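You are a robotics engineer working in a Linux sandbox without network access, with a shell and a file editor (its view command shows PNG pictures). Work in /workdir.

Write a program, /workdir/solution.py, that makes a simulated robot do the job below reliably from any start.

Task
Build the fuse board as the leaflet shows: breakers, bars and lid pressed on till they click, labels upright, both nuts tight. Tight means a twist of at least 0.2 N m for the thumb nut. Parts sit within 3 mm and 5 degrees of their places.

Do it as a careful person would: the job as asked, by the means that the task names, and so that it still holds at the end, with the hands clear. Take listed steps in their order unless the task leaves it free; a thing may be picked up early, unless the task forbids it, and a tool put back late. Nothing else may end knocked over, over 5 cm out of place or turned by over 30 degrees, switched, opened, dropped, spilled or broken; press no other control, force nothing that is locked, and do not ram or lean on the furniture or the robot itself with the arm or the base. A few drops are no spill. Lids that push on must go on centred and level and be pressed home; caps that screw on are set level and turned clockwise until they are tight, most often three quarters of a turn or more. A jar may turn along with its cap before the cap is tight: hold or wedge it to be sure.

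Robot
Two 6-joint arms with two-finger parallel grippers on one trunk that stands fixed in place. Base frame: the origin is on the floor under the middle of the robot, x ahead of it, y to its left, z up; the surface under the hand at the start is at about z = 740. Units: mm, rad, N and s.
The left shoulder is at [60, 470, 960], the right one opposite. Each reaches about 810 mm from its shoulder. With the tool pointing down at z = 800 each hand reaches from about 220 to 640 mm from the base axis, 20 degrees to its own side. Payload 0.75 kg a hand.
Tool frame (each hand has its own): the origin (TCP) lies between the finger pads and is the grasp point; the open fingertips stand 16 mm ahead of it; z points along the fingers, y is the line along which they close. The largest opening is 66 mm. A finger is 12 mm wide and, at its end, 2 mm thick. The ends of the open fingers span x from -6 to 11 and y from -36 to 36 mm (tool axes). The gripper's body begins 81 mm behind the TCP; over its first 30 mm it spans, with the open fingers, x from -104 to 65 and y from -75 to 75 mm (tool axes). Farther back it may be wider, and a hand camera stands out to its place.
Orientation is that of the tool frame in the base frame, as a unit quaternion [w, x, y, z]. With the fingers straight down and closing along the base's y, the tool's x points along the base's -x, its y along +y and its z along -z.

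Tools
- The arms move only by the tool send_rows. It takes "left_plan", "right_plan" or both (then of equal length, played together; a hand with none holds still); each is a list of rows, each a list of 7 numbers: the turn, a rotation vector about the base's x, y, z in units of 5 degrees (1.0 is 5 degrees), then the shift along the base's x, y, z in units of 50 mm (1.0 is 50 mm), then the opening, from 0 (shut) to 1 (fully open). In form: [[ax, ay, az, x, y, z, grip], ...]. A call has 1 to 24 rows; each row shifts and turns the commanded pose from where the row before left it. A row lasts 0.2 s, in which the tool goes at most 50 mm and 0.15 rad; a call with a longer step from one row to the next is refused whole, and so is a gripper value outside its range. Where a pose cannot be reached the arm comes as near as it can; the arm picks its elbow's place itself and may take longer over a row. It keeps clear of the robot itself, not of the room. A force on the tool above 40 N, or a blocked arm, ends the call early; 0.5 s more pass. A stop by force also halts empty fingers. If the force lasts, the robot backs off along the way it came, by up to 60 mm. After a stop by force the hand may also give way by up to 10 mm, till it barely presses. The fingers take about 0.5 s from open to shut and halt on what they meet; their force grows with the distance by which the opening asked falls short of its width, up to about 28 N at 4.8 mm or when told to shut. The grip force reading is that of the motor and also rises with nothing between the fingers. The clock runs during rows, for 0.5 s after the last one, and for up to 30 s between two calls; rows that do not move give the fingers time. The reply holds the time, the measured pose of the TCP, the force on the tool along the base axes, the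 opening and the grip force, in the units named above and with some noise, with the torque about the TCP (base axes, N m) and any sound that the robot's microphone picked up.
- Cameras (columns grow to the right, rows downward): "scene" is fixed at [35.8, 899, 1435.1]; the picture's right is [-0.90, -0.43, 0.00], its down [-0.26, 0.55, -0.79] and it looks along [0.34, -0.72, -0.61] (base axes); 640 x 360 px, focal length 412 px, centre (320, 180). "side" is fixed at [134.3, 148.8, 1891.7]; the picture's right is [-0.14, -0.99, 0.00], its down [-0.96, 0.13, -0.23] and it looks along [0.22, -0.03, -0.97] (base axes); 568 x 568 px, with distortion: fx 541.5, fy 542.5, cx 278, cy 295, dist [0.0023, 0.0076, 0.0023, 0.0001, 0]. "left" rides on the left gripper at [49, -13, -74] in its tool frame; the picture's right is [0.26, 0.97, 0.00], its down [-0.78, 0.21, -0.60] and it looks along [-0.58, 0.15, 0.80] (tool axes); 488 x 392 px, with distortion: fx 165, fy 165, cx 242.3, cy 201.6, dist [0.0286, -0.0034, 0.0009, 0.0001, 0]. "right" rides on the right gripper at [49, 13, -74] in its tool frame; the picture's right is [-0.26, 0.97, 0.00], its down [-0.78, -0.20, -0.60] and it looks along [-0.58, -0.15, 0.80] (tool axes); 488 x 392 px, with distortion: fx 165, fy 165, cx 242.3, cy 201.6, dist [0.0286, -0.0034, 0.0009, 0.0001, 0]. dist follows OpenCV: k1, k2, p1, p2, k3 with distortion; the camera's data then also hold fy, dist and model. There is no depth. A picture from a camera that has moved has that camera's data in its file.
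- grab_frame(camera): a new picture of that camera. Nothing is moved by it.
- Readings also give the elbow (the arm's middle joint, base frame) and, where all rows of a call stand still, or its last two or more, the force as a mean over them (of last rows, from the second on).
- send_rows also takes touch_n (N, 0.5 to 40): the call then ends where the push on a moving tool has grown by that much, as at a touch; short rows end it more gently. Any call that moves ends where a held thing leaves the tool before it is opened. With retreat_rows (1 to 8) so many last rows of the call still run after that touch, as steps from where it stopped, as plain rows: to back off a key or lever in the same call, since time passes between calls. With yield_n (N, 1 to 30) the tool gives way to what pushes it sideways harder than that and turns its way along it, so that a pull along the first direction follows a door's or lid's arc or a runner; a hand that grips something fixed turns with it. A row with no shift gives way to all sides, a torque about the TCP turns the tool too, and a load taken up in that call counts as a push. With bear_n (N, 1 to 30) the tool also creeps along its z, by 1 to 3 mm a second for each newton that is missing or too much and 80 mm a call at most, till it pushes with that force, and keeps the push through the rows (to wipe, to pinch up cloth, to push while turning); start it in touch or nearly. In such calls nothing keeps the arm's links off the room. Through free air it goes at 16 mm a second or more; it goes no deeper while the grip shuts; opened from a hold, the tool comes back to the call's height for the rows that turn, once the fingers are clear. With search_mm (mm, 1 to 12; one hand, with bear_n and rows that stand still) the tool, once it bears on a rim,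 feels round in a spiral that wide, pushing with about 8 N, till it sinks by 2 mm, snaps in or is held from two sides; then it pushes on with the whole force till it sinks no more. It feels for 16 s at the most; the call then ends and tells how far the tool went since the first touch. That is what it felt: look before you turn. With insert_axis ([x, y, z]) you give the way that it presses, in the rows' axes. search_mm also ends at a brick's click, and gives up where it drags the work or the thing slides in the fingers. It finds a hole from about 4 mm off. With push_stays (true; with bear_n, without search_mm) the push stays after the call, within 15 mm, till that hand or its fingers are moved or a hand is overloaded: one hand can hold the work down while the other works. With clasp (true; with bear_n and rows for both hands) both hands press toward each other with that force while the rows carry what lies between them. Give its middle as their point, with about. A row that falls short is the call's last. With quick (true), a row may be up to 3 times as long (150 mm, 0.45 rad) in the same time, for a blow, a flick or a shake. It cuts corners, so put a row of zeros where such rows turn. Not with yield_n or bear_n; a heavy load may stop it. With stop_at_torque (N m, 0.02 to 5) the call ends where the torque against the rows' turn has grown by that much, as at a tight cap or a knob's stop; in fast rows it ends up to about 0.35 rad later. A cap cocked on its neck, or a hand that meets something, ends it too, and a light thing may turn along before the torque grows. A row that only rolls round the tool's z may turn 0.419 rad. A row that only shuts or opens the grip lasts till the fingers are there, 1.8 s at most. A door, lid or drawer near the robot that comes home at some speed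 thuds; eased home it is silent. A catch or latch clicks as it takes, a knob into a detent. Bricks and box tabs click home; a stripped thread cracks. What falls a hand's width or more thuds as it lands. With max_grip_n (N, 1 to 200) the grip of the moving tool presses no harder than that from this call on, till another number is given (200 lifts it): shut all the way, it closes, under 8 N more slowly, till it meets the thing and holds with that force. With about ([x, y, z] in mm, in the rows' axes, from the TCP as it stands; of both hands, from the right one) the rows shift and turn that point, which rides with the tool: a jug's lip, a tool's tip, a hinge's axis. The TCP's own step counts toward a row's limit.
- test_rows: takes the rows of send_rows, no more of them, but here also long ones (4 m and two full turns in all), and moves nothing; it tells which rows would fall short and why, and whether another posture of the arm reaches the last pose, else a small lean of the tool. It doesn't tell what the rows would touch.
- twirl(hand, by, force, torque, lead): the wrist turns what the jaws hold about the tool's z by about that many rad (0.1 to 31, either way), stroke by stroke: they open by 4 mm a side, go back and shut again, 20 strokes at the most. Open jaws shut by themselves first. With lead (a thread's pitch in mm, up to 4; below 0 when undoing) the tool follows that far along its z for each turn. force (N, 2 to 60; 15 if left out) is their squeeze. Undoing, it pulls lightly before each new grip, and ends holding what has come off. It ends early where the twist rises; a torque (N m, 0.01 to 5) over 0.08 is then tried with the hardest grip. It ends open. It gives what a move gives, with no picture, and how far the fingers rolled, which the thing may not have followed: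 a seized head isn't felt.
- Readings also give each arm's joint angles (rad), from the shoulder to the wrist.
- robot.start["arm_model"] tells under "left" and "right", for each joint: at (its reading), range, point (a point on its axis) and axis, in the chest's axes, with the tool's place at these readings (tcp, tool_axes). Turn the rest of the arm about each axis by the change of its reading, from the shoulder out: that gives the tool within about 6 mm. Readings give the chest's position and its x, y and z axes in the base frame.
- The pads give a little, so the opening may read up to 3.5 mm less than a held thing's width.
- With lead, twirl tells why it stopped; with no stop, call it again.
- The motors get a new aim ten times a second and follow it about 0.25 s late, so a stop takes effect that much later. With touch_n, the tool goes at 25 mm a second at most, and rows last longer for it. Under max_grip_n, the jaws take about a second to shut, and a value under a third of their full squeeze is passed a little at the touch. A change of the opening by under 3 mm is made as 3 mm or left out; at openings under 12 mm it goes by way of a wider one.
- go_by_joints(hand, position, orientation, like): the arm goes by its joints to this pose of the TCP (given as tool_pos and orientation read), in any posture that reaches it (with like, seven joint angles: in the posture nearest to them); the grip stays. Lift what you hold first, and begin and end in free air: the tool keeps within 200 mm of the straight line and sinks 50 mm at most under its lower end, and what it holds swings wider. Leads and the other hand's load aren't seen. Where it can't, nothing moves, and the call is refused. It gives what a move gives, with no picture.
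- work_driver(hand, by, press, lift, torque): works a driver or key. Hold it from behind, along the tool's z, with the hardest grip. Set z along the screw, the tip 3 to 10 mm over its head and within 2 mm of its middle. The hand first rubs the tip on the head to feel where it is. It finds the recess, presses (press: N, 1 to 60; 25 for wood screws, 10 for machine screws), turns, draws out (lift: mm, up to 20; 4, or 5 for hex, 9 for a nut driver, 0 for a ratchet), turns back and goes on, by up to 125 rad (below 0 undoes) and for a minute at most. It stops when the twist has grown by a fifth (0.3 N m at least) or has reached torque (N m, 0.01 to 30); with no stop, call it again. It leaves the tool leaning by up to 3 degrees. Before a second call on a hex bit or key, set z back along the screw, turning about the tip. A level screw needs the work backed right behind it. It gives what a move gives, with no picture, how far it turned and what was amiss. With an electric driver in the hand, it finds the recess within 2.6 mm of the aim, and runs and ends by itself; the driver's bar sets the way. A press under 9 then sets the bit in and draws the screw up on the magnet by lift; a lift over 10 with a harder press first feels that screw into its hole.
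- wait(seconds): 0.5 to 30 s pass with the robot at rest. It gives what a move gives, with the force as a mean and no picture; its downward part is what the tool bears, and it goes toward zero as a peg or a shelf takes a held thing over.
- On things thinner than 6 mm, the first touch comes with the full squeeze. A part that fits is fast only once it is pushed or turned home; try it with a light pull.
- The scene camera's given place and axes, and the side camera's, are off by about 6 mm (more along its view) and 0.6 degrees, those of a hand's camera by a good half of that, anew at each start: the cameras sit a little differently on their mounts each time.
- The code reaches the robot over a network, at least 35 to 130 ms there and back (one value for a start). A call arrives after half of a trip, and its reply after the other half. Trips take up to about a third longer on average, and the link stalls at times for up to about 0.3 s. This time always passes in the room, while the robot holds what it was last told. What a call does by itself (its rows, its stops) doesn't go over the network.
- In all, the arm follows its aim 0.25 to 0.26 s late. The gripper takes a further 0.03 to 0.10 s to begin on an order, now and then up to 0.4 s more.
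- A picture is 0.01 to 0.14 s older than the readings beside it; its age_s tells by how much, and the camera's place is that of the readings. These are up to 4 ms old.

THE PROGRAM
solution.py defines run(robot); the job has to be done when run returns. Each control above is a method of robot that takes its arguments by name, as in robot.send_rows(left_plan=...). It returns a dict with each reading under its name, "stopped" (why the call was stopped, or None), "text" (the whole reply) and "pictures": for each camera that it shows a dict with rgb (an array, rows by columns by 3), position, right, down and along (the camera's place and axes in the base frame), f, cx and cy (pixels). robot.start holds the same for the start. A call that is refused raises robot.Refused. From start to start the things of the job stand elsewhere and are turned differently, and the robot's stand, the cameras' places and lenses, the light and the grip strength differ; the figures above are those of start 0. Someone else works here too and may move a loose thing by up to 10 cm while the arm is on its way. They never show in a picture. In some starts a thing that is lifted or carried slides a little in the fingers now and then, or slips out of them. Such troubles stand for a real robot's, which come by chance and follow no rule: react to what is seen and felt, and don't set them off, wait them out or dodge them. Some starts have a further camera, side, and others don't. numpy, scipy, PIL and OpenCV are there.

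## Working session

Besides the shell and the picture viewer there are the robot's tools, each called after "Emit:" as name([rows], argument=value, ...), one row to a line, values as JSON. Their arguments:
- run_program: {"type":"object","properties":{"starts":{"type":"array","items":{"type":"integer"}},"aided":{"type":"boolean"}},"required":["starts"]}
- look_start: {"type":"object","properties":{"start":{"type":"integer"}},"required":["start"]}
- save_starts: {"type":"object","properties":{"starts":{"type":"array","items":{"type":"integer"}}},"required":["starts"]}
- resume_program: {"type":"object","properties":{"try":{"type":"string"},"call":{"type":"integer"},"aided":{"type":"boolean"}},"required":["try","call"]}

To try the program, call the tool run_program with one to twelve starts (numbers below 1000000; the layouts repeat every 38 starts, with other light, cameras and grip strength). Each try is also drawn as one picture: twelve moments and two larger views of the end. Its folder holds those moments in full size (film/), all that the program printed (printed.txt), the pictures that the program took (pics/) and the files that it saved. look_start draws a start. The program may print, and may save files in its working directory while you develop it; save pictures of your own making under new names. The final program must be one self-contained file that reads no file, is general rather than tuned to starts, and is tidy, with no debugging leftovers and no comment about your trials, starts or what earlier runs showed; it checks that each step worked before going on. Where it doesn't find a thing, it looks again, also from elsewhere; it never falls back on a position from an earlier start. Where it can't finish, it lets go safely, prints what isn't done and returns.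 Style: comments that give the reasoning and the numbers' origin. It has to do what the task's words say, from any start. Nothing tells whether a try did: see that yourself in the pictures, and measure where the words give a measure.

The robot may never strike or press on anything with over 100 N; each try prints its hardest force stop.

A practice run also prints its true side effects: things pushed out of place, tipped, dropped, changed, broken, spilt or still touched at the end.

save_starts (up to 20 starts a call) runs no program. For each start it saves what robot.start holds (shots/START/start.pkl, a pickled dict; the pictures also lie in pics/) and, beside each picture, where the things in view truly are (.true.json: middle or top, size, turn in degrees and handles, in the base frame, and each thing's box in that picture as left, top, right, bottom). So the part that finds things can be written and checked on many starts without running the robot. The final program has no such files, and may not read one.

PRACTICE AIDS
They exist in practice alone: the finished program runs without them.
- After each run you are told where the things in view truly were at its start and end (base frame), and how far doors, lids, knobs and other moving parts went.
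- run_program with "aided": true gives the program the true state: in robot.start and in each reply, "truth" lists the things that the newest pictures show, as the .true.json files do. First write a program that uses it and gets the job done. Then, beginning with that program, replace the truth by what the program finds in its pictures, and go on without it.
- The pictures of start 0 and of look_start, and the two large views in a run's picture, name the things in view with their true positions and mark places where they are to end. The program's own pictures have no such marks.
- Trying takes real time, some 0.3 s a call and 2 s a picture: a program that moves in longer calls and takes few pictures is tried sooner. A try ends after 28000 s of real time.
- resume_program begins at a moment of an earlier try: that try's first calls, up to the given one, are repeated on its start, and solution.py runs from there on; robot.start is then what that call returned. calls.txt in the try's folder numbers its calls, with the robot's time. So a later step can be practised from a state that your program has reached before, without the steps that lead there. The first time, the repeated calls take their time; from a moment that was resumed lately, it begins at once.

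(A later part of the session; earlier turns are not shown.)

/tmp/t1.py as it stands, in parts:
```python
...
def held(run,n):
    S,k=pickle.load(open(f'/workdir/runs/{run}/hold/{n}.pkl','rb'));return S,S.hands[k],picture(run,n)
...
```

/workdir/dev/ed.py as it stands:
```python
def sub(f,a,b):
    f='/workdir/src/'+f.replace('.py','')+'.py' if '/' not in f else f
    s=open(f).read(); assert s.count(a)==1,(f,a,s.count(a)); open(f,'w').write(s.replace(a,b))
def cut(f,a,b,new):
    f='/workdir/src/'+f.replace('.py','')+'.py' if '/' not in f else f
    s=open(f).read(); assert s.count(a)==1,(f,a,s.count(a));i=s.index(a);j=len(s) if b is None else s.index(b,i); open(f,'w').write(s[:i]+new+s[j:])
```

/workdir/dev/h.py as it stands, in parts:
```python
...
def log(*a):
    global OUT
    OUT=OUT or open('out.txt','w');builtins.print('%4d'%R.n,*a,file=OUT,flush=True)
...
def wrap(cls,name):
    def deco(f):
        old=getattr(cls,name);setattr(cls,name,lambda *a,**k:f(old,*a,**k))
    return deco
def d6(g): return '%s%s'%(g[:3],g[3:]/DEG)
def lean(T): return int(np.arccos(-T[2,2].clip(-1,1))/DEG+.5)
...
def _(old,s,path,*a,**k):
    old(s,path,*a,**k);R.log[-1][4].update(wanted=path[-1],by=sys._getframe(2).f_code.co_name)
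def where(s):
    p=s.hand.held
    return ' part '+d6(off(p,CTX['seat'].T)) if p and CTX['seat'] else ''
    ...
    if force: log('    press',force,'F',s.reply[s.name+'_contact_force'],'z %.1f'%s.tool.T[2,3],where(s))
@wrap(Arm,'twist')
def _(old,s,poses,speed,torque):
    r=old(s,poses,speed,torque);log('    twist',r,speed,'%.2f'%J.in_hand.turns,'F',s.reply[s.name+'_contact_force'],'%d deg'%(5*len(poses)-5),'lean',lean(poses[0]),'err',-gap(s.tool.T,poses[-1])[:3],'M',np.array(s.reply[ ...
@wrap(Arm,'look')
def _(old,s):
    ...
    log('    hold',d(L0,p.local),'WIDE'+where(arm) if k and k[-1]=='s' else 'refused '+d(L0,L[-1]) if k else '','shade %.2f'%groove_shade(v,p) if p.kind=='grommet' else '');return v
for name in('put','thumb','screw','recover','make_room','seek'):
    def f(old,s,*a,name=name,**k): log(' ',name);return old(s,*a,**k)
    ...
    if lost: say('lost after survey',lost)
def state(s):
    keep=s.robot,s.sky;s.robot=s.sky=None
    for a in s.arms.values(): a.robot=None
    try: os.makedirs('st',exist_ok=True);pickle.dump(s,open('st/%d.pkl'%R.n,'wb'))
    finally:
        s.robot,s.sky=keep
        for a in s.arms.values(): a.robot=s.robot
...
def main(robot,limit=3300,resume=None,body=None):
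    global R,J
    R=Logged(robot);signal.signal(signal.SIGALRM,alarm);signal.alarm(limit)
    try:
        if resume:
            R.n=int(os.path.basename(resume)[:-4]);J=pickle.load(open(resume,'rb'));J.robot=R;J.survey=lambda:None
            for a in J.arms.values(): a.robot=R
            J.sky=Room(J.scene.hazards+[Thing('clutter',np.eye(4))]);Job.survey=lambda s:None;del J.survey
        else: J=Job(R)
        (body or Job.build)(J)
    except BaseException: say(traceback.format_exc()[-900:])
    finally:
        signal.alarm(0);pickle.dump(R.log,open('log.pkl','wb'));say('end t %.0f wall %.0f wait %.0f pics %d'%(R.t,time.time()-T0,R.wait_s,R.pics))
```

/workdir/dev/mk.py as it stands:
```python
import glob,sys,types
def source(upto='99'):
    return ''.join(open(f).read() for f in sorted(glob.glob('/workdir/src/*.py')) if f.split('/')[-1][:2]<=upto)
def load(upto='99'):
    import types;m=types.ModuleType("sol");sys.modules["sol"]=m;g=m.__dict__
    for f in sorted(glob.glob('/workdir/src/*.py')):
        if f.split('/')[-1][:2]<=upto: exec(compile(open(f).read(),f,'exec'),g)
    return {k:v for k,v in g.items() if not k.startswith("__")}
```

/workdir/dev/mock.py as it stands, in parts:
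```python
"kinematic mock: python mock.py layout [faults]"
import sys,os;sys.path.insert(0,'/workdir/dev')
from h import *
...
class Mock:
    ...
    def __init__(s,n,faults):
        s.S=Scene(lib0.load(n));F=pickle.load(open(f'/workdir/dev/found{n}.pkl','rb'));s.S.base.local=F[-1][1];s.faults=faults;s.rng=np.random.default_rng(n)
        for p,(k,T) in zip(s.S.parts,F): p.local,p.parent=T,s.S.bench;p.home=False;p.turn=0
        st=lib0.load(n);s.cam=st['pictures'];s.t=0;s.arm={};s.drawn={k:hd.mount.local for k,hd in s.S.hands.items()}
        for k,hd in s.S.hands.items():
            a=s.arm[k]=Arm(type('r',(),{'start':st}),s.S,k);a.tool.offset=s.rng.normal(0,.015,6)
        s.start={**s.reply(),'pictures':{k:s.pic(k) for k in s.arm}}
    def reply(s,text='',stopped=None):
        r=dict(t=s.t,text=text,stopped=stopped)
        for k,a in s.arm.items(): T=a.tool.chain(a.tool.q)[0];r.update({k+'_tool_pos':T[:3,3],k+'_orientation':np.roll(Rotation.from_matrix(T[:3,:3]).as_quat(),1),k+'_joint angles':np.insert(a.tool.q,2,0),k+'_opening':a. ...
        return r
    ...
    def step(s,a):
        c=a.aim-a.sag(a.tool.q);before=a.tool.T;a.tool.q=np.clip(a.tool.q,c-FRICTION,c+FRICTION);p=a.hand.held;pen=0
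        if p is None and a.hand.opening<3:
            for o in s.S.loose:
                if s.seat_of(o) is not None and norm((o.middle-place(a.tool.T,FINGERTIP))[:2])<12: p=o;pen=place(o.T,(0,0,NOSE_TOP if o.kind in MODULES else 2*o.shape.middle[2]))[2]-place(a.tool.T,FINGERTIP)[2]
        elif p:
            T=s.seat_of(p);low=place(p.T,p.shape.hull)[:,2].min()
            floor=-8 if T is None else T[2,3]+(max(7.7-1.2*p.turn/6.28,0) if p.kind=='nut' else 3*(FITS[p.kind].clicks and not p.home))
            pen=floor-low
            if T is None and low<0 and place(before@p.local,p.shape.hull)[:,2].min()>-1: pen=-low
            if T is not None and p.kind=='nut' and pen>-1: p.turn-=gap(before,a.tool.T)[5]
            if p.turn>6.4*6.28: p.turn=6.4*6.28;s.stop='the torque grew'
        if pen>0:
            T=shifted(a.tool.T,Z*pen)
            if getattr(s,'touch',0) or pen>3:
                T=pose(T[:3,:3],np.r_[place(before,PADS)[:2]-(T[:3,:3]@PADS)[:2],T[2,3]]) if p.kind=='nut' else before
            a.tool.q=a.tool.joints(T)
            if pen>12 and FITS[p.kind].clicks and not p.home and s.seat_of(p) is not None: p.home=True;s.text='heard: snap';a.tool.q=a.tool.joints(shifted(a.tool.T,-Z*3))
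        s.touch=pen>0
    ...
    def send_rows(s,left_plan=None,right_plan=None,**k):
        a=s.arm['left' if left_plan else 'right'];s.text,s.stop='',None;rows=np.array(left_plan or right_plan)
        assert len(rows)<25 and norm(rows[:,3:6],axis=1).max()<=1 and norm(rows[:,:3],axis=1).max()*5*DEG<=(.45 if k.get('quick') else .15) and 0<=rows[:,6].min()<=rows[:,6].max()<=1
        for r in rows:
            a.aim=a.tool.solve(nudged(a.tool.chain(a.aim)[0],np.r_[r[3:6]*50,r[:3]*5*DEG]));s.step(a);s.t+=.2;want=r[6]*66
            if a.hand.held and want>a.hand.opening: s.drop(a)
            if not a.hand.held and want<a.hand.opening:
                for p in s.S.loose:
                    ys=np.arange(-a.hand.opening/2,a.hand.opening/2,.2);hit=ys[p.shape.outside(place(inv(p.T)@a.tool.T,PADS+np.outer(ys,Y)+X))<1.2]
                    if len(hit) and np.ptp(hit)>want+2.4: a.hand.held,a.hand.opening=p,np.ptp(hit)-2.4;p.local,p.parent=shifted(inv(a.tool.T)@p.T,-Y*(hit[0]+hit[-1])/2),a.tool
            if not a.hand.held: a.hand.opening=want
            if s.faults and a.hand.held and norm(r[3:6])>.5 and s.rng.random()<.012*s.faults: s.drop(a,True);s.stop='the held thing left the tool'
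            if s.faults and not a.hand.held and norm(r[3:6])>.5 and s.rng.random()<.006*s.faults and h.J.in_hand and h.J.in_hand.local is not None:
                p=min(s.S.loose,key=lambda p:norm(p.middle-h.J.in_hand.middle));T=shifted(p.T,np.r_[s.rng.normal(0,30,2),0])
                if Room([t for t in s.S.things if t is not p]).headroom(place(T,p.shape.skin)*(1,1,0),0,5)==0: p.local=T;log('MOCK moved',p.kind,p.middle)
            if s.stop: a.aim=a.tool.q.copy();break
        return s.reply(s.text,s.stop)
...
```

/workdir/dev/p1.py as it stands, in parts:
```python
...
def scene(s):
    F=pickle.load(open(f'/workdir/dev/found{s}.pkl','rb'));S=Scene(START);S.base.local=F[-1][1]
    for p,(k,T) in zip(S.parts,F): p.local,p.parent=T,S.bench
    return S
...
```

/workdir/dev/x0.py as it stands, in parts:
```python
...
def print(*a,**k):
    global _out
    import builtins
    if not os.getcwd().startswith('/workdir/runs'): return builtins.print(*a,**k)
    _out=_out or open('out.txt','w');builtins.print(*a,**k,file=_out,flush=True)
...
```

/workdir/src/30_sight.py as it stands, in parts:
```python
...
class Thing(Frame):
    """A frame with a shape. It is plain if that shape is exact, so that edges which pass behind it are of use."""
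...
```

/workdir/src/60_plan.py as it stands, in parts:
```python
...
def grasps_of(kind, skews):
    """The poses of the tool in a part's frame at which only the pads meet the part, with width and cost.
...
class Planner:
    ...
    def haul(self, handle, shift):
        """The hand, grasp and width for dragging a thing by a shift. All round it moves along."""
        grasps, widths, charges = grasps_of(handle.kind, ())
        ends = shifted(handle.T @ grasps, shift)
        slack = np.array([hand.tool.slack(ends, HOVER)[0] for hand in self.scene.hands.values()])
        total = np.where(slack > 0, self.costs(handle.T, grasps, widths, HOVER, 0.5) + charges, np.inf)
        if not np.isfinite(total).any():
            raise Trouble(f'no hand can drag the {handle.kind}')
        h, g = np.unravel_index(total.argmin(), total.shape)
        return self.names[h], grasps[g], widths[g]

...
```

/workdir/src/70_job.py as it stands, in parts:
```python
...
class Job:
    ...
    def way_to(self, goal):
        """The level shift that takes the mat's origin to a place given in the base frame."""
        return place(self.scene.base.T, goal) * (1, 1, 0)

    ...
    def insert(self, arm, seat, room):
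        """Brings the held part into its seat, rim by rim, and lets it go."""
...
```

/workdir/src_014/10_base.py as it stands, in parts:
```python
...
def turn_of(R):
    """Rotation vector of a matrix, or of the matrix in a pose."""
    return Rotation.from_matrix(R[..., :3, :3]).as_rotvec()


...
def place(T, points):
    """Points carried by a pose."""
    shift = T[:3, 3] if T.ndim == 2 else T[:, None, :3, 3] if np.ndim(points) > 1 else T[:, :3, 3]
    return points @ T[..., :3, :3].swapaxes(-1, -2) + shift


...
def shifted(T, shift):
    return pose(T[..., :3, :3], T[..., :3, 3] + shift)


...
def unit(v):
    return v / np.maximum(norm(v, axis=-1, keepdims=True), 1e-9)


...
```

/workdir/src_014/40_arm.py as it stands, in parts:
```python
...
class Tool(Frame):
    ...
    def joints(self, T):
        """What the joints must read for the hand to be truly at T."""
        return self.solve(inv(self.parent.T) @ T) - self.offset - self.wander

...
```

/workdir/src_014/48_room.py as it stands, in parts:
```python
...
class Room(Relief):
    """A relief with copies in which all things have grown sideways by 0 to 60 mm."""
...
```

```bash
cd /workdir; cat > /tmp/e2.py <<'E'
import sys;sys.path.insert(0,'/workdir/dev')
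from ed import *
sub('60_plan','''        """The hand, grasp and width for dragging a thing by a shift. All round it moves along."""
        grasps, widths, charges = grasps_of(handle.kind, ())
        ends = shifted(handle.T @ grasps, shift)
''','''        """The hand, grasp and width for dragging a thing by a shift, or 15 mm less. All round it moves along."""
        grasps, widths, charges = grasps_of(handle.kind, ())
        ends = shifted(handle.T @ grasps, shift - 15 * unit(shift))
''')
H='/workdir/dev/h.py'
cut(H,"@wrap(Arm,'twist')","@wrap(Arm,'look')","")
sub(H,"by=sys._getframe(2).f_code.co_name)","""by=sys._getframe(2).f_code.co_name)
    if k.get('opening')==0 and k.get('touch'): log('    twist %.2f'%J.in_hand.turns,'F',np.array(s.reply[s.name+'_contact_force']),'%d deg'%(5*len(path)),'lean',lean(s.tool.T),'err',-gap(s.tool.T,s.tool.at(path[-1]))[:3],'Mz %.2f'%s.twist,s.hand.opening)
    elif 'force' in k: log('    pull',k['force'],'F',np.array(s.reply[s.name+'_contact_force']),s.hand.opening,'mat',inv(J.scene.base.T)[:3,3],'yaw %.1f'%(-turn_of(J.scene.base.T)[2]/DEG),'housing',d6(gap(np.eye(4),J.housing.T)))""")
sub(H,"keep=s.robot,s.sky;s.robot=s.sky=None","keep=s.robot;s.robot=None")
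sub(H,"s.robot,s.sky=keep","s.robot=keep")
sub(H,"J.sky=Room(J.scene.hazards+[Thing('clutter',np.eye(4))]);","")
sub(H,"('put','thumb','screw','recover','make_room','seek')","('put','thumb','screw','recover','make_room','seek','revisit')")
sub(H,"def state(s):","""@wrap(Job,'slide')
def _(old,s,handle,goal):
    log('== slide',handle.kind,s.way_to(goal),'t %.0f'%R.t,[(p.kind,p.middle) for p in s.scene.beside_mat])
    try: old(s,handle,goal)
    finally: log('  slid, left',s.way_to(goal),'yaw %.1f'%(-turn_of(s.scene.base.T)[2]/DEG),'housing',d6(gap(np.eye(4),s.housing.T)),'table',d6(gap(np.eye(4),s.scene.table.T)))
def state(s):""")
M='/workdir/dev/mock.py'
sub(M,"k+'_wrist_torque':[0,0,0]","k+'_wrist_torque':[0,0,.3*(a.hand.held is not None and a.hand.held.turn>=6.2*6.28)]")
sub(M,"if p.turn>6.4*6.28: p.turn=6.4*6.28;s.stop='the torque grew'","p.turn=min(p.turn,6.2*6.28)")
sub(M,"if s.stop: a.aim=a.tool.q.copy();break","if s.stop: a.aim=a.tool.q+a.sag(a.tool.q);break")
sub(M,"            if not a.hand.held: a.hand.opening=want\n","""            P=place(a.tool.T,PADS);fin=abs(P[0]+FIN_X)<4 and abs(P[1])<30 and 55<P[2]<80 and h.J.in_hand is not None and h.J.in_hand.kind=='lid';trough=abs(P[0]-TROUGH_X)<4 and abs(P[1])<60 and P[2]<35
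            if want==0 and s.haul is None and (trough or fin) and (a.hand.held is None or fin):
                if a.hand.held: p=a.hand.held;p.local,p.parent,a.hand.held=p.T,s.S.bench,None
                s.haul=P;a.hand.opening=16 if trough else 8
            if want>0: s.haul=None
            if s.haul is not None:
                d=(P-s.haul)*(1,1,0);L=s.S.beside_mat+[s.S.table,s.S.base]
                for t in L: t.local=shifted(t.local,-d)
            elif not a.hand.held: a.hand.opening=want
""")
sub(M,"s.t=0;s.arm={}","s.t=0;s.haul=None;s.arm={}")
sub(M,"if p is None and a.hand.opening<3:","if s.haul is not None: a.tool.q=a.tool.joints(shifted(a.tool.T,Z*(s.haul-place(a.tool.T,PADS))[2]));return\n        if p is None and a.hand.opening<3:")
E
./py /tmp/e2.py; cd dev; (ONLY="neutral" timeout 280 ../py mock.py 14 0 270 &  ONLY="cover nut lid" timeout 280 ../py mock.py 15 0 270; wait); grep -v "line err\|look \|take " /tmp/mock14/out.txt | cut -c1-200 | tail -70
```

```text
58 mat: the sleeve is not where it was
88 neutral: the fingers missed their hold
140 The fuse board is built.
140 end t 138 wall 63 wait 23 pics 38
132 cover: the cover does not go into its seat
170 nut: the fingers missed the nut
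179 nut: the fingers missed the nut
280 nut: the fingers missed the nut
280 SKIPPED nut
505 SKIPPED nut
596 lid: the lid does not go into its seat
695 lid: the lid does not go into its seat
793 lid: the lid does not go into its seat
891 lid: the lid does not go into its seat
970 The fuse board is built.
970 end t 911 wall 210 wait 143 pics 238
   1     sync l [0. 0. 0.]
   2     sync r [0. 0. 0.]
  20   seek
  20 base [-583.3  -47.4 -749.5] grommet [-131, -157, 12] t0 | grommet [-250, -84, -2] t90 | grommet [-201, 479, 12] t123 | neutral [-199, 29, 7] t90 | earth [-230, -303, 5] t96 | main [86, -407, 16] 
  20  pick grommet right cost 0 at [-249.5  -83.9   -1.6] tilt 90 w 28 pad [-2.5  0.  11.2] lean 15 > 15 to [-211.4 -226.5    6.3] False
  26     holds 28.199999999999893 0
  26   put
  28     hold [ 0.5 -0.1 -0.8][ 0.  -1.  -0.1]  shade 1.03
  32  pick earth right cost 0 at [-229.6 -303.6    5. ] tilt 94 w 55 pad [-2.5  0.  22. ] lean 12 > 8 to [-167.1 -336.3    7. ] False
  37     holds 55.20000000000082 0
  37   put
  39     hold [ 0.   0.  -0.2][ 0.  -0.4 -0. ]  
  43  pick blank right cost 0 at [-232.9 -164.     9. ] tilt 80 w 44 pad [ 0.   0.  58.5] lean 8 > 15 to [-137.9  -48.6    8.2] False
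  48     holds 43.99999999999984 0
  48   put
  51     hold [ 0.1 -0.  -1.1][0.  0.1 0. ]  
  55  pick sleeve left cost 0 at [-251.4  105.8    2.9] tilt 82 w 16 pad [ 0.  0. 10.] lean 7 > 15 to [-152.1  255.2    8. ] False
  58 !! mat: the sleeve is not where it was
  58   recover
  58 == slide housing [-53.6  54.    0. ] t 60 [('main', array([  85.7, -407.2,   15.9])), ('nut', array([  13.2, -416.3,    0.2]))]
  64     pull [-5.6  5.7 -9. ] F [0 0 0] 16 mat [583.4  45.8 749.3] yaw -0.2 housing [0.  0.1 0. ][ 0. -0.  0.]
  65     register 3 True 0.87 [ 0.3 -0.1 -0. ][ 0. -0.  0.] [-0.  0.  0.][-0.  0. -0.]
  66     pull [-5.4  5.9 -9. ] F [0 0 0] 16 mat [564.9  61.2 749.3] yaw -0.3 housing [0.  0.1 0. ][ 0. -0.  0.]
  67     register 3 True 0.86 [-0.1  0.2 -0. ][-0. -0. -0.] [-0.  0.  0.][ 0.  0. -0.]
  68     pull [-5.   6.3 -9. ] F [0 0 0] 16 mat [547.9  77.3 749.3] yaw -0.3 housing [0.  0.2 0. ][ 0. -0.  0.]
  69     register 3 True 0.86 [-0.1  0.1 -0. ][-0. -0. -0.] [-0. -0.  0.][-0.  0. -0.]
  70     pull [-3.7  7.1 -9. ] F [0 0 0] 16 mat [532.8  94.5 749.3] yaw -0.3 housing [0.  0.2 0. ][ 0. -0.  0.]
  71     register 3 True 0.86 [-0.3  0.2 -0. ][-0. -0. -0.] [-0. -0.  0.][-0.  0. -0.]
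  75   revisit
  78   revisit
  80   slid, left [ 2.6 -7.  -0. ] yaw -0.3 housing [-0.   0.2  0. ][ 0. -0.  0.] table [ 56. -61.   0.][-0. -0.  0.]
  80 == neutral t 79 wall 44 wait 12 pics 23
  80  pick neutral left cost 25 at [-199.5   29.5    6.8] tilt 89 w 55 pad [ 0.  0. 22.] lean 8 > 8 to [-113.    40.6    7. ] False
  88 !! neutral: the fingers missed their hold
  88   recover
  88  pick neutral left cost 27 at [-199.5   29.5    6.8] tilt 89 w 33 pad [-2.5  0.  16.7] lean 7 > 8 to [-127.2  135.8    7. ] False
  93     holds 33.19999999999988 0
  93   put
  95     hold [-0.  -0.1 -0.2][0.5 0.1 0.1]  
  99  pick neutral left cost 14 at [-125.9  152.6    7. ] tilt 90 w 55 pad [-2.5  0.  22. ] lean 45 > 45 to [63.7 48.1  7.1] True
 104     holds 55.00000000000082 0
 106     hold [ 0.1 -0.  -0.3][-0.1 -1.  -0.1]  
 108     hold [-0.1 -0.   0. ][-0.2 -0.6 -0.1]  
 111     press 12 F [0, 0, 0] z 37.6  part [0.  0.  3.1][-0. -0.  0.]
 112    >> ['heard: snap']
 112     press 20 F [0, 0, 0] z 34.6  part [0.  0.  0.1][-0. -0.  0.]
 115   inserted True
 115 == slide housing [ 56.7 -61.4   0. ] t 112 [('main', array([ 142.1, -468.4,   15.9])), ('nut', array([  68.8, -477.8,   -1.2]))]
 121     pull [ 5.4 -5.9 -9. ] F [0 0 0] 16 mat [527.2 107.3 749.2] yaw -0.2 housing [0.  0.1 0. ][ 0. -0.  0.]
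 122     register 4 True 0.85 [-0.2  0.  -0. ][-0.  0. -0.] [ 0. -0. -0.][ 0. -0.  0.]
 123     pull [ 5.4 -5.9 -9. ] F [0 0 0] 16 mat [539.5  94.1 749.2] yaw -0.2 housing [0.  0.1 0. ][ 0. -0. -0.]
 124     register 4 True 0.85 [-0.  0. -0.][-0. -0. -0.] [ 0. -0. -0.][ 0. -0.  0.]
 125     pull [ 5.4 -5.9 -9. ] F [0 0 0] 16 mat [551.7  81.4 749.2] yaw -0.2 housing [0. 0. 0.][ 0. -0. -0.]
 126     register 4 True 0.85 [ 0.1 -0.1 -0. ][0. 0. 0.] [-0. -0.  0.][-0.  0.  0.]
 127     pull [ 5.4 -5.9 -9. ] F [0 0 0] 16 mat [563.3  68.4 749.2] yaw -0.3 housing [0.  0.1 0. ][ 0. -0. -0.]
 128     register 4 True 0.85 [-0.  0. -0.][ 0.  0. -0.] [-0. -0.  0.][0. 0. 0.]
 129     pull [ 5.3 -6.  -9. ] F [0 0 0] 16 mat [574.9  55.7 749.2] yaw -0.3 housing [0. 0. 0.][ 0. -0. -0.]
 130     register 4 True 0.86 [-0.1  0.1 -0. ][-0.  0. -0.] [-0.  0.  0.][0. 0. 0.]
 134   revisit
 137   revisit
 139   slid, left [-2.7  2.4 -0. ] yaw -0.2 housing [0. 0. 0.][ 0. -0. -0.] table [-3.1  2.7 -0. ][-0. -0.  0.]
 140 !! The fuse board is built.
 140 !! end t 138 wall 63 wait 23 pics 38
```

```bash
cd /workdir; grep "base" /tmp/mock14/out.txt; sed -n '/pick sleeve/,/slide/p' /tmp/mock14/out.txt | cut -c1-200; cat > /tmp/b2.py <<'E'
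import sys,glob,pickle;sys.path[:0]=['/workdir/dev']
import mk;globals().update(mk.load())
for f in ['/workdir/dev/found14.pkl','/workdir/runs/014_start14/found.pkl']:
    F=pickle.load(open(f,'rb'))
    print([(k,place(T,SHAPES[k].middle).round().astype(int).tolist()) for k,T in F[:-1] if T is not None])
E
./py /tmp/b2.py; grep -v "line err\|look \|take " /tmp/mock15/out.txt | cut -c1-170 | sed -n 1,110p
```

```text
  20 base [-583.3  -47.4 -749.5] grommet [-131, -157, 12] t0 | grommet [-250, -84, -2] t90 | grommet [-201, 479, 12] t123 | neutral [-199, 29, 7] t90 | earth [-230, -303, 5] t96 | main [86, -407, 16] t87 | trip [-61, -215, 38] t0 | orange [49, -265, 38] t0 | blue [49, -205, 38] t0 | blue [-61, -364, 38] t0 | green [-61, -320, 38] t0 | green [-61, -275, 38] t0 | blank [-233, -164, 9] t80 | comb [-188, 145, 13] t1 | sleeve [13, -307, 20] t0 | sleeve [-250, 106, 4] t83 | cover [-8, 410, 24] t0 | nut [-154, -124, 9] t0 | nut [13, -417, 0] t0 | lid [-215, 389, 12] t3
  55  pick sleeve left cost 0 at [-251.4  105.8    2.9] tilt 82 w 16 pad [ 0.  0. 10.] lean 7 > 15 to [-152.1  255.2    8. ] False
  58    look l fixed 0.82 hand [-0.1  0.5  0. ] sleeve 27/72 moved [-1.7 -0.1 -0.2][ 3.7 -0.3  5.2] 
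  58     take sleeve False [-253.2  105.7    2.7] 24/75 gain 41/377 [0. 0. 0.][0. 0. 0.]
  58     take sleeve False [-247.9  103.9   12. ] 7/61 gain 169/239 [0. 0. 0.][0. 0. 0.]
  58     take sleeve False [-248.3  103.6   12. ] 9/59 gain 167/237 [0. 0. 0.][0. 0. 0.]
  58     take sleeve False [-249.9  105.6   12. ] 18/61 gain 176/233 [0. 0. 0.][0. 0. 0.]
  58 !! mat: the sleeve is not where it was
  58   recover
  58 == slide housing [-53.6  54.    0. ] t 60 [('main', array([  85.7, -407.2,   15.9])), ('nut', array([  13.2, -416.3,    0.2]))]
[('grommet', [-131, -157, 12]), ('grommet', [-249, -84, -2]), ('grommet', [-247, 104, 8]), ('neutral', [-199, 29, 7]), ('earth', [-229, -303, 5]), ('main', [86, -407, 16]), ('trip', [-61, -215, 38]), ('orange', [48, -265, 39]), ('blue', [49, -205, 38]), ('blue', [-61, -364, 38]), ('green', [-61, -275, 38]), ('green', [-61, -320, 38]), ('blank', [-233, -164, 9]), ('comb', [-188, 145, 12]), ('sleeve', [-201, -254, 20]), ('sleeve', [13, -307, 20]), ('cover', [-8, 410, 24]), ('nut', [-154, -124, 9]), ('nut', [13, -415, 2]), ('lid', [-215, 390, 12])]
[('grommet', [-132, -157, 12]), ('grommet', [-250, -84, -1]), ('grommet', [-246, 104, 7]), ('neutral', [-200, 29, 7]), ('earth', [-231, -302, 6]), ('main', [86, -407, 16]), ('trip', [-62, -215, 38]), ('orange', [49, -265, 38]), ('blue', [49, -205, 38]), ('blue', [-62, -365, 38]), ('green', [-61, -320, 38]), ('green', [-61, -275, 38]), ('blank', [-233, -164, 9]), ('comb', [-189, 145, 13]), ('sleeve', [-201, -254, 20]), ('sleeve', [13, -307, 20]), ('cover', [-9, 410, 23]), ('nut', [-154, -123, 9]), ('nut', [13, -415, 2]), ('lid', [-215, 388, 13])]
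   1     sync l [0. 0. 0.]
   2     sync r [0. 0. 0.]
  20   seek
  20 base [-530.2  -48.8 -749.2] grommet [-141, 61, 11] t0 | grommet [-26, 230, 11] t0 | grommet [-175, -63, 11] t0 | neutral [-129, 168, 7] t90 | earth [54, -375, 7] t90
  20 == slide housing [-0.1 46.8  0. ] t 18 [('main', array([ 125.9, -345.4,   16. ])), ('comb', array([-261.7,   -3.3,   -3.9])), ('nut', array([ -68.1, -419.7,    0.2])
  26     pull [-0.  8. -9.] F [0 0 0] 16 mat [530.4  53.2 748.7] yaw 0.4 housing [0.1 0.1 0. ][ 0. -0.  0.]
  27     register 3 True 0.85 [-0.1 -0.3 -0. ][ 0. -0.  0.] [-0.  0.  0.][-0.  0. -0.]
  28     pull [-0.8  8.  -9. ] F [0 0 0] 16 mat [532.   81.5 748.9] yaw 0.4 housing [0.1 0.  0.1][ 0. -0. -0.]
  29     register 3 True 0.86 [ 0.1  0.1 -0. ][ 0. -0.  0.] [-0. -0.  0.][-0.  0. -0.]
  33   revisit
  36   revisit
  38   revisit
  40   slid, left [ 0.2 -8.3 -0. ] yaw 0.4 housing [ 0.1 -0.   0.1][ 0. -0. -0.] table [ -0.2 -55.4  -0.3][-0.   0.  -0.1]
  40 == cover t 36 wall 24 wait 8 pics 15
  40  pick cover left cost 9 at [ 56.9 375.9  26.1] tilt 1 w 8 pad [54.8  0.  43. ] lean 7 > 7 to [ 0.1 -0.  30.1] True
  46     holds 8.199999999999962 0
  48     hold [ 0. -0. -0.][-0.  0.  0.]  
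  50     hold [-0.1 -0.   0. ][0. 0. 0.]  
  53     press 5 F [0, 0, 0] z 77.5  part [-2.7  2.3 -3.9][0.6 0.7 0. ]
  54     hold [-0. -0.  0.][0. 0. 0.]  
  56     hold [0. 0. 0.][ 0. -0. -0.]  
  59     press 5 F [0, 0, 0] z 77.4  part [-2.6  2.5 -4. ][0.6 0.6 0. ]
  60     hold [-0. -0. -0.][-0. -0.  0.]  
  62     hold [0. 0. 0.][ 0. -0. -0.]  
  65     press 5 F [0, 0, 0] z 77.5  part [-3.2  1.7 -3.9][ 0.6  0.7 -0.1]
  66     hold [-0. -0. -0.][-0.  0.  0.]  
  68     hold [ 0.  0. -0.][ 0.  0. -0.]  
  71     press 5 F [0, 0, 0] z 77.0  part [-3.1  2.  -4.4][0.6 0.7 0. ]
  72     hold [-0. -0.  0.][-0.  0.  0.]  
  74     hold [ 0.  0. -0.][-0.  0. -0.]  
  77     press 5 F [0, 0, 0] z 77.5  part [-2.2  2.8 -4. ][0.6 0.7 0.1]
  78     hold [-0.  0.  0.][ 0. -0.  0.]  
  80     hold [ 0. -0. -0.][-0. -0. -0.]  
  83     press 5 F [0, 0, 0] z 77.4  part [-3.4  1.4 -4. ][ 0.6  0.7 -0.1]
  84     hold [-0. -0.  0.][0. 0. 0.]  
  86     hold [ 0.  0. -0.][-0.  0. -0.]  
  89     press 5 F [0, 0, 0] z 76.3  part [-2.9  2.5 -5.1][0.7 0.8 0.1]
  90     hold [-0. -0.  0.][-0. -0.  0.]  
  92     hold [0. 0. 0.][ 0. -0. -0.]  
  95     press 5 F [0, 0, 0] z 77.4  part [-2.4  2.6 -3.9][0.5 0.7 0. ]
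  96     hold [-0. -0. -0.][0. 0. 0.]  
  98     hold [ 0.  0. -0.][-0. -0. -0.]  
 101     press 5 F [0, 0, 0] z 77.5  part [-3.7  1.1 -4. ][ 0.6  0.7 -0.1]
 102     hold [-0. -0.  0.][0. 0. 0.]  
 104     hold [0. 0. 0.][ 0. -0. -0.]  
 107     press 5 F [0, 0, 0] z 76.9  part [-2.   3.3 -4.5][0.6 0.7 0.1]
 108     hold [-0. -0. -0.][-0. -0.  0.]  
 110     hold [0. 0. 0.][ 0.  0. -0.]  
 113     press 5 F [0, 0, 0] z 77.4  part [-3.3  1.6 -4. ][ 0.6  0.7 -0. ]
 114     hold [-0. -0. -0.][-0. -0.  0.]  
 116     hold [ 0.  0. -0.][ 0. -0. -0.]  
 119     press 5 F [0, 0, 0] z 76.1  part [-3.6  1.8 -5.4][ 0.7  0.8 -0.1]
 120     hold [-0. -0.  0.][-0. -0.  0.]  
 122     hold [ 0.  0. -0.][-0.  0. -0.]  
 125     press 5 F [0, 0, 0] z 77.4  part [-1.9  3.2 -4. ][0.6 0.7 0.1]
 126     hold [-0.  0.  0.][ 0. -0.  0.]  
 128     hold [ 0. -0. -0.][-0.  0. -0.]  
 131     press 5 F [0, 0, 0] z 77.4  part [-3.7  1.  -4. ][ 0.6  0.7 -0.2]
 132     hold [-0. -0.  0.][ 0. -0.  0.]  
 132 !! cover: the cover does not go into its seat
 132   recover
 145   lies_in True [-3.5  1.   2.3][  1.1  -1.  179.9]
 145 == nut t 109 wall 53 wait 31 pics 47
 145  pick nut left cost 9 at [-188.8  -11.7    8.1] tilt 1 w 25 pad [ 0.   0.  10.5] lean 8 > 8 to [  0.  122.1  69.4] True
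 150     holds 24.9999999999999 0
 152     hold [ 0.1  0.1 -0.2][-0.   0.1  0.4]  
 154     hold [ 0.  0. -0.][-0.   0.   0.6]  
 157     press 5 F [0, 0, 0] z 90.2  part [0.  0.2 7.8][ 0.3  0.7 -1.1]
 160   inserted False
 161   lies_in True [ 0.1 -0.   7.8][-0.1  0.5 -5.1]
 161   screw
 165     twist 0.00 F [0 0 0] 275 deg lean 3 err [ -6.7   3.2 -26.2] Mz 0.00 24.599999999999905
 168     twist 0.76 F [0 0 0] 275 deg lean 0 err [0.2 0.3 0. ] Mz 0.00 16.79999999999993
 170 !! nut: the fingers missed the nut
 170   recover
 170   screw
 174     twist 0.76 F [0 0 0] 275 deg lean 3 err [ -7.5   1.8 -26.4] Mz 0.00 24.199999999999907
 177     twist 1.53 F [0 0 0] 275 deg lean 0 err [-0.  -0.1  0. ] Mz 0.00 19.99999999999992
 179 !! nut: the fingers missed the nut
 179   recover
 179   screw
 183     twist 1.53 F [0 0 0] 275 deg lean 0 err [ 0.   0.1 -0. ] Mz 0.00 23.999999999999908
 185     twist 2.29 F [0 0 0] 275 deg lean 0 err [ 0.   0.1 -0. ] Mz 0.00 24.399999999999906
 187     twist 3.06 F [0 0 0] 275 deg lean 0 err [ 0.   0.1 -0. ] Mz 0.00 24.599999999999905
 193     twist 3.82 F [0 0 0] 275 deg lean 0 err [-0.1 -0.1 -0. ] Mz 0.00 24.399999999999906
 195     twist 4.58 F [0 0 0] 275 deg lean 0 err [-0.1 -0.1 -0. ] Mz 0.00 23.999999999999908
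 197     twist 5.35 F [0 0 0] 25 deg lean 0 err [-0.1 -0.1 -0. ] Mz 0.00 23.79999999999991
 198     twist 5.42 F [0 0 0] 25 deg lean 0 err [-0.1 -0.1 -0. ] Mz 0.00 23.79999999999991
 199     twist 5.49 F [0 0 0] 25 deg lean 0 err [-0.1 -0.1 -0. ] Mz 0.00 23.79999999999991
 200     twist 5.56 F [0 0 0] 25 deg lean 0 err [-0.1 -0.1 -0. ] Mz 0.00 23.79999999999991
 201     twist 5.62 F [0 0 0] 25 deg lean 0 err [-0.1 -0.1 -0. ] Mz 0.00 23.79999999999991
 202     twist 5.69 F [0 0 0] 25 deg lean 0 err [-0.1 -0.1 -0. ] Mz 0.00 23.79999999999991
 203     twist 5.76 F [0 0 0] 25 deg lean 0 err [-0.  0. -0.] Mz 0.00 23.79999999999991
 204     twist 5.83 F [0 0 0] 25 deg lean 0 err [-0.  0. -0.] Mz 0.00 23.79999999999991
 205     twist 5.90 F [0 0 0] 25 deg lean 0 err [-0.  0. -0.] Mz 0.00 23.79999999999991
 206     twist 5.97 F [0 0 0] 25 deg lean 0 err [-0.  0. -0.] Mz 0.00 23.79999999999991
 207     twist 6.04 F [0 0 0] 25 deg lean 0 err [-0.  0. -0.] Mz 0.00 23.79999999999991
 213     twist 6.11 F [0 0 0] 25 deg lean 0 err [-0.  0. -0.] Mz 0.00 23.999999999999908
 214     twist 6.18 F [0 0 0] 25 deg lean 0 err [-0.  0. -0.] Mz 0.00 23.999999999999908
 215     twist 6.25 F [0 0 0] 25 deg lean 0 err [-0.  0. -0.] Mz 0.00 23.999999999999908
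 216     twist 6.32 F [0 0 0] 25 deg lean 0 err [-0.  0. -0.] Mz 0.00 23.999999999999908
 217     twist 6.39 F [0 0 0] 25 deg lean 0 err [-0.  0. -0.] Mz 0.00 23.999999999999908
 218     twist 6.46 F [0 0 0] 25 deg lean 0 err [-0.  0. -0.] Mz 0.00 23.999999999999908
 219     twist 6.53 F [0 0 0] 25 deg lean 0 err [-0.  0. -0.] Mz 0.00 23.999999999999908
 220     twist 6.60 F [0 0 0] 25 deg lean 0 err [-0.  0. -0.] Mz 0.00 23.999999999999908
 221     twist 6.67 F [0 0 0] 25 deg lean 0 err [-0.  0. -0.] Mz 0.00 23.999999999999908
 222     twist 6.74 F [0 0 0] 25 deg lean 0 err [-0.  0. -0.] Mz 0.00 23.999999999999908
 223     twist 6.81 F [0 0 0] 25 deg lean 0 err [-0.  0. -0.] Mz 0.00 23.999999999999908
 225     twist 6.88 F [0 0 0] 25 deg lean 0 err [-0. -0. -0.] Mz 0.00 24.399999999999906
 226     twist 6.94 F [0 0 0] 25 deg lean 0 err [-0. -0. -0.] Mz 0.00 24.399999999999906
```

```bash
cd /workdir; sed -n 86,294p src/47_find.py
```

```text
class Evidence:
    """For every second pixel of a view: the log likelihood of each paint, on a face that looks up or not."""

    def __init__(self, view):
        self.view, self.layers = view, {}
        grid = np.stack(np.meshgrid(np.arange(0, view.width, 2), np.arange(0, view.height, 2)), -1)
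        self.columns, self.slopes = grid.shape[1], view.slopes(grid)
        self.pixels = view.image[::2, ::2].reshape(-1, 3)
        self.burnt = (view.raw[::2, ::2].max(2) > 245).ravel()
        self.likely = np.stack([self.likelihood(paint, k) for k, paint in enumerate(RGB)], 1)
        # What lies beyond the known things may have any colour, and so may a nut's side, which mirrors the ground.
        self.likely[:, [COLOUR['none'], COLOUR['mirror']]] = -1
        self.bare = self.likely[:, COLOUR['smoke']].copy()
        # The lid lets half of the light through.
        self.over_wood = self.likelihood(RGB[COLOUR['smoke']] + (RGB[COLOUR['wood']] - RGB[COLOUR['mat']]) / 2,
                                         COLOUR['smoke'])

    def likelihood(self, paint, k):
        along, bright = self.pixels @ unit(paint), norm(self.pixels, axis=1)
        stray = (STRAY[k] + 0.1 * self.burnt).astype(np.float32)
        hue = (bright ** 2 - along ** 2) / (2.5 + stray * bright) ** 2
        shade = np.log((along + 1) / norm(paint))
        low, high = SHADES[:, k, :1], SHADES[:, k, 1:]
        beyond = (np.maximum(low - shade, 0) + np.maximum(shade - high, 0)) / 0.15
        # A paint that strays further claims each colour less. A few pixels fit nothing: glints, print, edges.
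        return np.log(np.exp(-0.5 * (hue + beyond ** 2)) * (0.04 / stray) + 0.04)

    def layer(self, thing, T):
        """The pixels that a thing covers at a pose in the camera's frame, with its depth and paint at each."""
        depth, who, colour, normal = trace([(thing, T)], self.slopes)
        hit = np.flatnonzero(who == 0)
        return hit, depth[hit], colour[hit] + len(RGB) * (normal[hit] @ self.view.T[2, :3] < 0.7)

    def explain(self, things):
        """Notes the depth of the known things and how well their paints fit, pixel by pixel."""
        count = len(self.slopes)
        self.depth, paint = np.full(count, np.inf, np.float32), np.zeros(count, int)
        for thing, T in self.view.cast_of(things):
            if thing not in self.layers or np.abs(self.layers[thing][0] - T).max() > 0.002:
                self.layers[thing] = T, *self.layer(thing, T)
            _, hit, depth, paints = self.layers[thing]
            nearer = depth < self.depth[hit]
            self.depth[hit[nearer]], paint[hit[nearer]] = depth[nearer], paints[nearer]
            if thing.kind == 'table':
                self.likely[:, COLOUR['smoke']] = np.where(paint == COLOUR['wood'], self.over_wood, self.bare)
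        self.fits = self.likely.reshape(-1, count)[paint, np.arange(count)]

    def judge(self, thing):
        """How much better the picture is explained with a part than without, and the area that it shows; then
        both for its telltale paint alone."""
        hit, depth, paints = self.layer(thing, inv(self.view.T) @ thing.T)
        worth = 4 * pixel_worth(depth) * (depth < self.depth[hit] + 1)
        better = worth * (self.likely.reshape(-1, len(self.fits))[paints, hit] - self.fits[hit])
        telling = paints % len(RGB) == COLOUR[TELLTALE[thing.kind]]
        return better.sum(), worth.sum(), better @ telling, worth @ telling

    def weigh(self, shape, poses):
        """The same for a shape at many poses, roughly: from the spots on its faces."""
        T = (inv(self.view.T) @ poses).astype(np.float32)
        gain, shown = np.zeros((2, len(T)))
        middle = place(T, shape.middle)
        reach = shape.radius * self.view.f[0] / np.maximum(middle[:, 2], 1)
        some = np.flatnonzero((middle[:, 2] > 10) & self.view.shows(self.view.pixels(middle), -1.5 * reach))
        T, turns = T[some], T[some, :3, :3].swapaxes(1, 2)
        spots = shape.spots.astype(np.float32) @ turns + T[:, None, :3, 3]
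        slant = -dot(shape.facing.astype(np.float32) @ turns, spots)
        which, spot = np.nonzero((slant > 0) & (spots[..., 2] > 10))
        spots, slant = spots[which, spot], slant[which, spot]
        pixels = self.view.pixels(spots)
        inside = self.view.shows(pixels, 1.5)
        u, v = (pixels / 2 + 0.5).astype(int).T * inside
        index = v * self.columns + u
        area = (shape.areas[spot] * slant * self.view.f[0] ** 2 / spots[:, 2] ** 3
                * (inside & (spots[:, 2] < self.depth[index] + 3)))
        aside = (poses[some, 2, :3] @ shape.facing.T)[which, spot] < 0.7
        better = self.likely[aside.astype(int), shape.tints[spot], index] - self.fits[index]
        worth = area * pixel_worth(spots[:, 2])
        gain[some], shown[some] = np.bincount(which, worth * better, len(T)), np.bincount(which, worth, len(T))
        return gain, shown

    def seeds(self, colour, count):
        """Rays through pixels that this paint fits better than the known things do, and where they meet those."""
        better = self.likely[:, COLOUR[colour]].max(0) - self.fits
        better = cv2.erode(better.reshape(-1, self.columns), np.ones((2, 2))).ravel()
        some = np.flatnonzero((better > 1) & np.isfinite(self.depth) & (self.depth > 95))
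        some = dice.permutation(some)[:count]
        rays = np.c_[self.slopes[some], np.ones(len(some))] @ self.view.T[:3, :3].T
        return rays, self.view.T[2, 3] + rays[:, 2] * self.depth[some]


class Search:
    """Seeks parts in some views by their paint, among the things that are known."""

    def __init__(self, scene, evidence, fallen=False):
        self.scene, self.evidence, self.relief = scene, evidence, Relief(scene.built)
        self.rests = {kind: RESTS[kind] + MISHAPS[kind] * fallen for kind in RESTS}

    def explain(self, things):
        for e in self.evidence:
            e.explain(things)

    def weigh(self, kind, poses):
        return sum(np.array(e.weigh(SHAPES[kind], poses)) for e in self.evidence)

    def judge(self, thing):
        return sum(np.array(e.judge(thing)) for e in self.evidence)

    def trials(self, kind, count):
        """Resting poses that put a spot of the kind's telltale paint on a pixel of that paint."""
        shape, poses = SHAPES[kind], [np.zeros((0, 4, 4))]
        marks = shape.spots[shape.tints == COLOUR[TELLTALE[kind]]]
        for e in self.evidence:
            rays, grounds = e.seeds(TELLTALE[kind], count)
            if not len(rays):
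                continue
            rays, grounds = (np.repeat(a, min(count // len(a), 30), 0) for a in (rays, grounds))
            R = spin(2, dice.uniform(0, 7, len(rays))) @ dice.choice(self.rests[kind], len(rays))
            T = pose(R, Z * (np.clip(grounds, -8, 80) - (R @ shape.hull.T)[:, 2].min(1))[:, None])
            mark, eye = place(T, dice.choice(marks, len(rays))[:, None])[:, 0], e.view.T[:3, 3]
            poses.append(shifted(T, eye + rays * ((mark[:, 2] - eye[2]) / rays[:, 2])[:, None] - mark))
        poses = np.vstack(poses)
        x, y, _ = place(poses, shape.middle).T
        return poses[(x > TABLE[0][0] - 10) & (x < 240) & (y > TABLE[1][0]) & (y < TABLE[1][1])]

    def polish(self, kind, poses):
        """The resting pose near the given ones that explains the pictures best."""
        shape, rests = SHAPES[kind], self.rests[kind]
        centre, back = pose(p=shape.middle), pose(p=-shape.middle)

        def settle(middles):
            return self.relief.settle(shape, rests, middles @ back) @ centre

        def score(middles):
            # Of two poses that fit alike, the one that tips less is the likelier.
            gain, shown = self.weigh(kind, middles @ back)
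            return gain - 0.15 * shown * np.arccos(np.clip(middles[:, 2, :3] @ np.array(rests)[:, 2].T, -1, 1)).min(1)

        tip, step = min(10, 300 / shape.radius), 3 + shape.radius / 15
        middles = climb(score, settle(poses @ centre), spreads((step, step, 0), (tip, tip, 14)), 3, 10, 14, settle)
        return climb(score, middles[:30], spreads((2.5, 2.5, 0), (tip, tip, 5)), 4, 5, 20, settle)[0] @ back

    def offers(self, kind, places):
        """Poses for a part of this kind at so many likely places."""
        shape, found = SHAPES[kind], []
        poses = self.trials(kind, 2000 // (len(self.evidence) + 1) + 400)
        if len(poses):
            poses = poses[np.argsort(-self.weigh(kind, poses)[0])]
        for _ in range(places):
            if not len(poses):
                break
            near = norm(place(poses - poses[0], shape.middle), axis=1) < max(0.55 * shape.radius, 24)
            # Each way of resting is tried by itself, or the first to fit well would crowd out a better one.
            rest = (poses[:, 2, :3] @ np.array(self.rests[kind])[:, 2].T).argmax(1)
            found += [Thing(kind, self.polish(kind, poses[near & (rest == k)][:40])) for k in np.unique(rest[near])]
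            poses = poses[~near]
        return found

    def mark(self, thing):
        """How good a find is, or zero if it is none. A clean fit counts for more than a wide one."""
        gain, shown, telling, painted = self.judge(thing)
        if gain < max(0.5 * shown, CLEAR_GAIN) or telling < 0.3 * painted or self.overlaps(thing.shape, thing.T):
            return 0
        return gain * np.sqrt(gain / shown)

    def overlaps(self, shape, T):
        """Whether a shape at T would reach deep into another thing, or lie under one."""
        core = place(T, shape.middle + 0.6 * (shape.spots - shape.middle))
        above = place(T, shape.middle) + np.outer(np.arange(0, 40, 2), Z)
        return any((thing.shape.outside(place(inv(thing.T), points)) < 0).mean() > most
                   for thing in self.scene.things for points, most in ((core, 0.15), (above, 0)))

    def likeliest(self, part):
        """A part's pose, or a look-alike of it if that fits the paints better; the edges fit both."""
        poses = [part.T] + [part.T @ slip for slip in LOOK_ALIKES.get(part.kind, [])]
        return max(poses, key=lambda T: self.judge(Thing(part.kind, T))[0])

    def take(self, part, T, least):
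        """Puts a part at a pose found by its paint and makes that exact by its edges, if those are there."""
        belief, level = self.scene.belief, self.relief.level(part.shape, T)
        part.local, part.parent = T, self.scene.bench
        for _ in range(3):
            belief.admit(part, RESTING if level else spreads(3, 8))
            edges = belief.fit([e.view for e in self.evidence], self.scene.things, [part], 8, 4)
            T, part.local = part.local, self.likeliest(part)
            if np.allclose(T, part.local):
                break
        belief.loosen(part, spreads((1, 1, 0.2), (0.3, 0.3, 2)) if level else spreads(2, 3))
        if edge_share(part, sum(e.agreement(part) for e in edges)) < least:
            part.local = None
        return part.local is not None

    def find(self, parts, bars=BARS):
        """Places those of the lost parts that the pictures show."""
        for kinds, least in itertools.product(TIERS, bars):
            waiting = [part for part in parts if part.kind in kinds and part.local is None]
            if not waiting:
                continue
            self.explain(self.scene.things)
            offers = []
            for kind in sorted({part.kind for part in waiting}):
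                offers += self.offers(kind, 1 + sum(TELLTALE[part.kind] == TELLTALE[kind] for part in waiting))
            for mark, offer in sorted(((self.mark(o), o) for o in offers), key=lambda entry: -entry[0]):
                part = next((part for part in waiting if part.kind == offer.kind and part.local is None), None)
                # The board has paint and edges of all sorts, so a find on it has to fit better.
                bar = least + 0.12 * (self.relief.under(offer.middle) > 1)
                if part and mark and self.mark(offer) > 0.5 * mark and self.take(part, offer.T, bar):
                    self.explain(self.scene.things)
```

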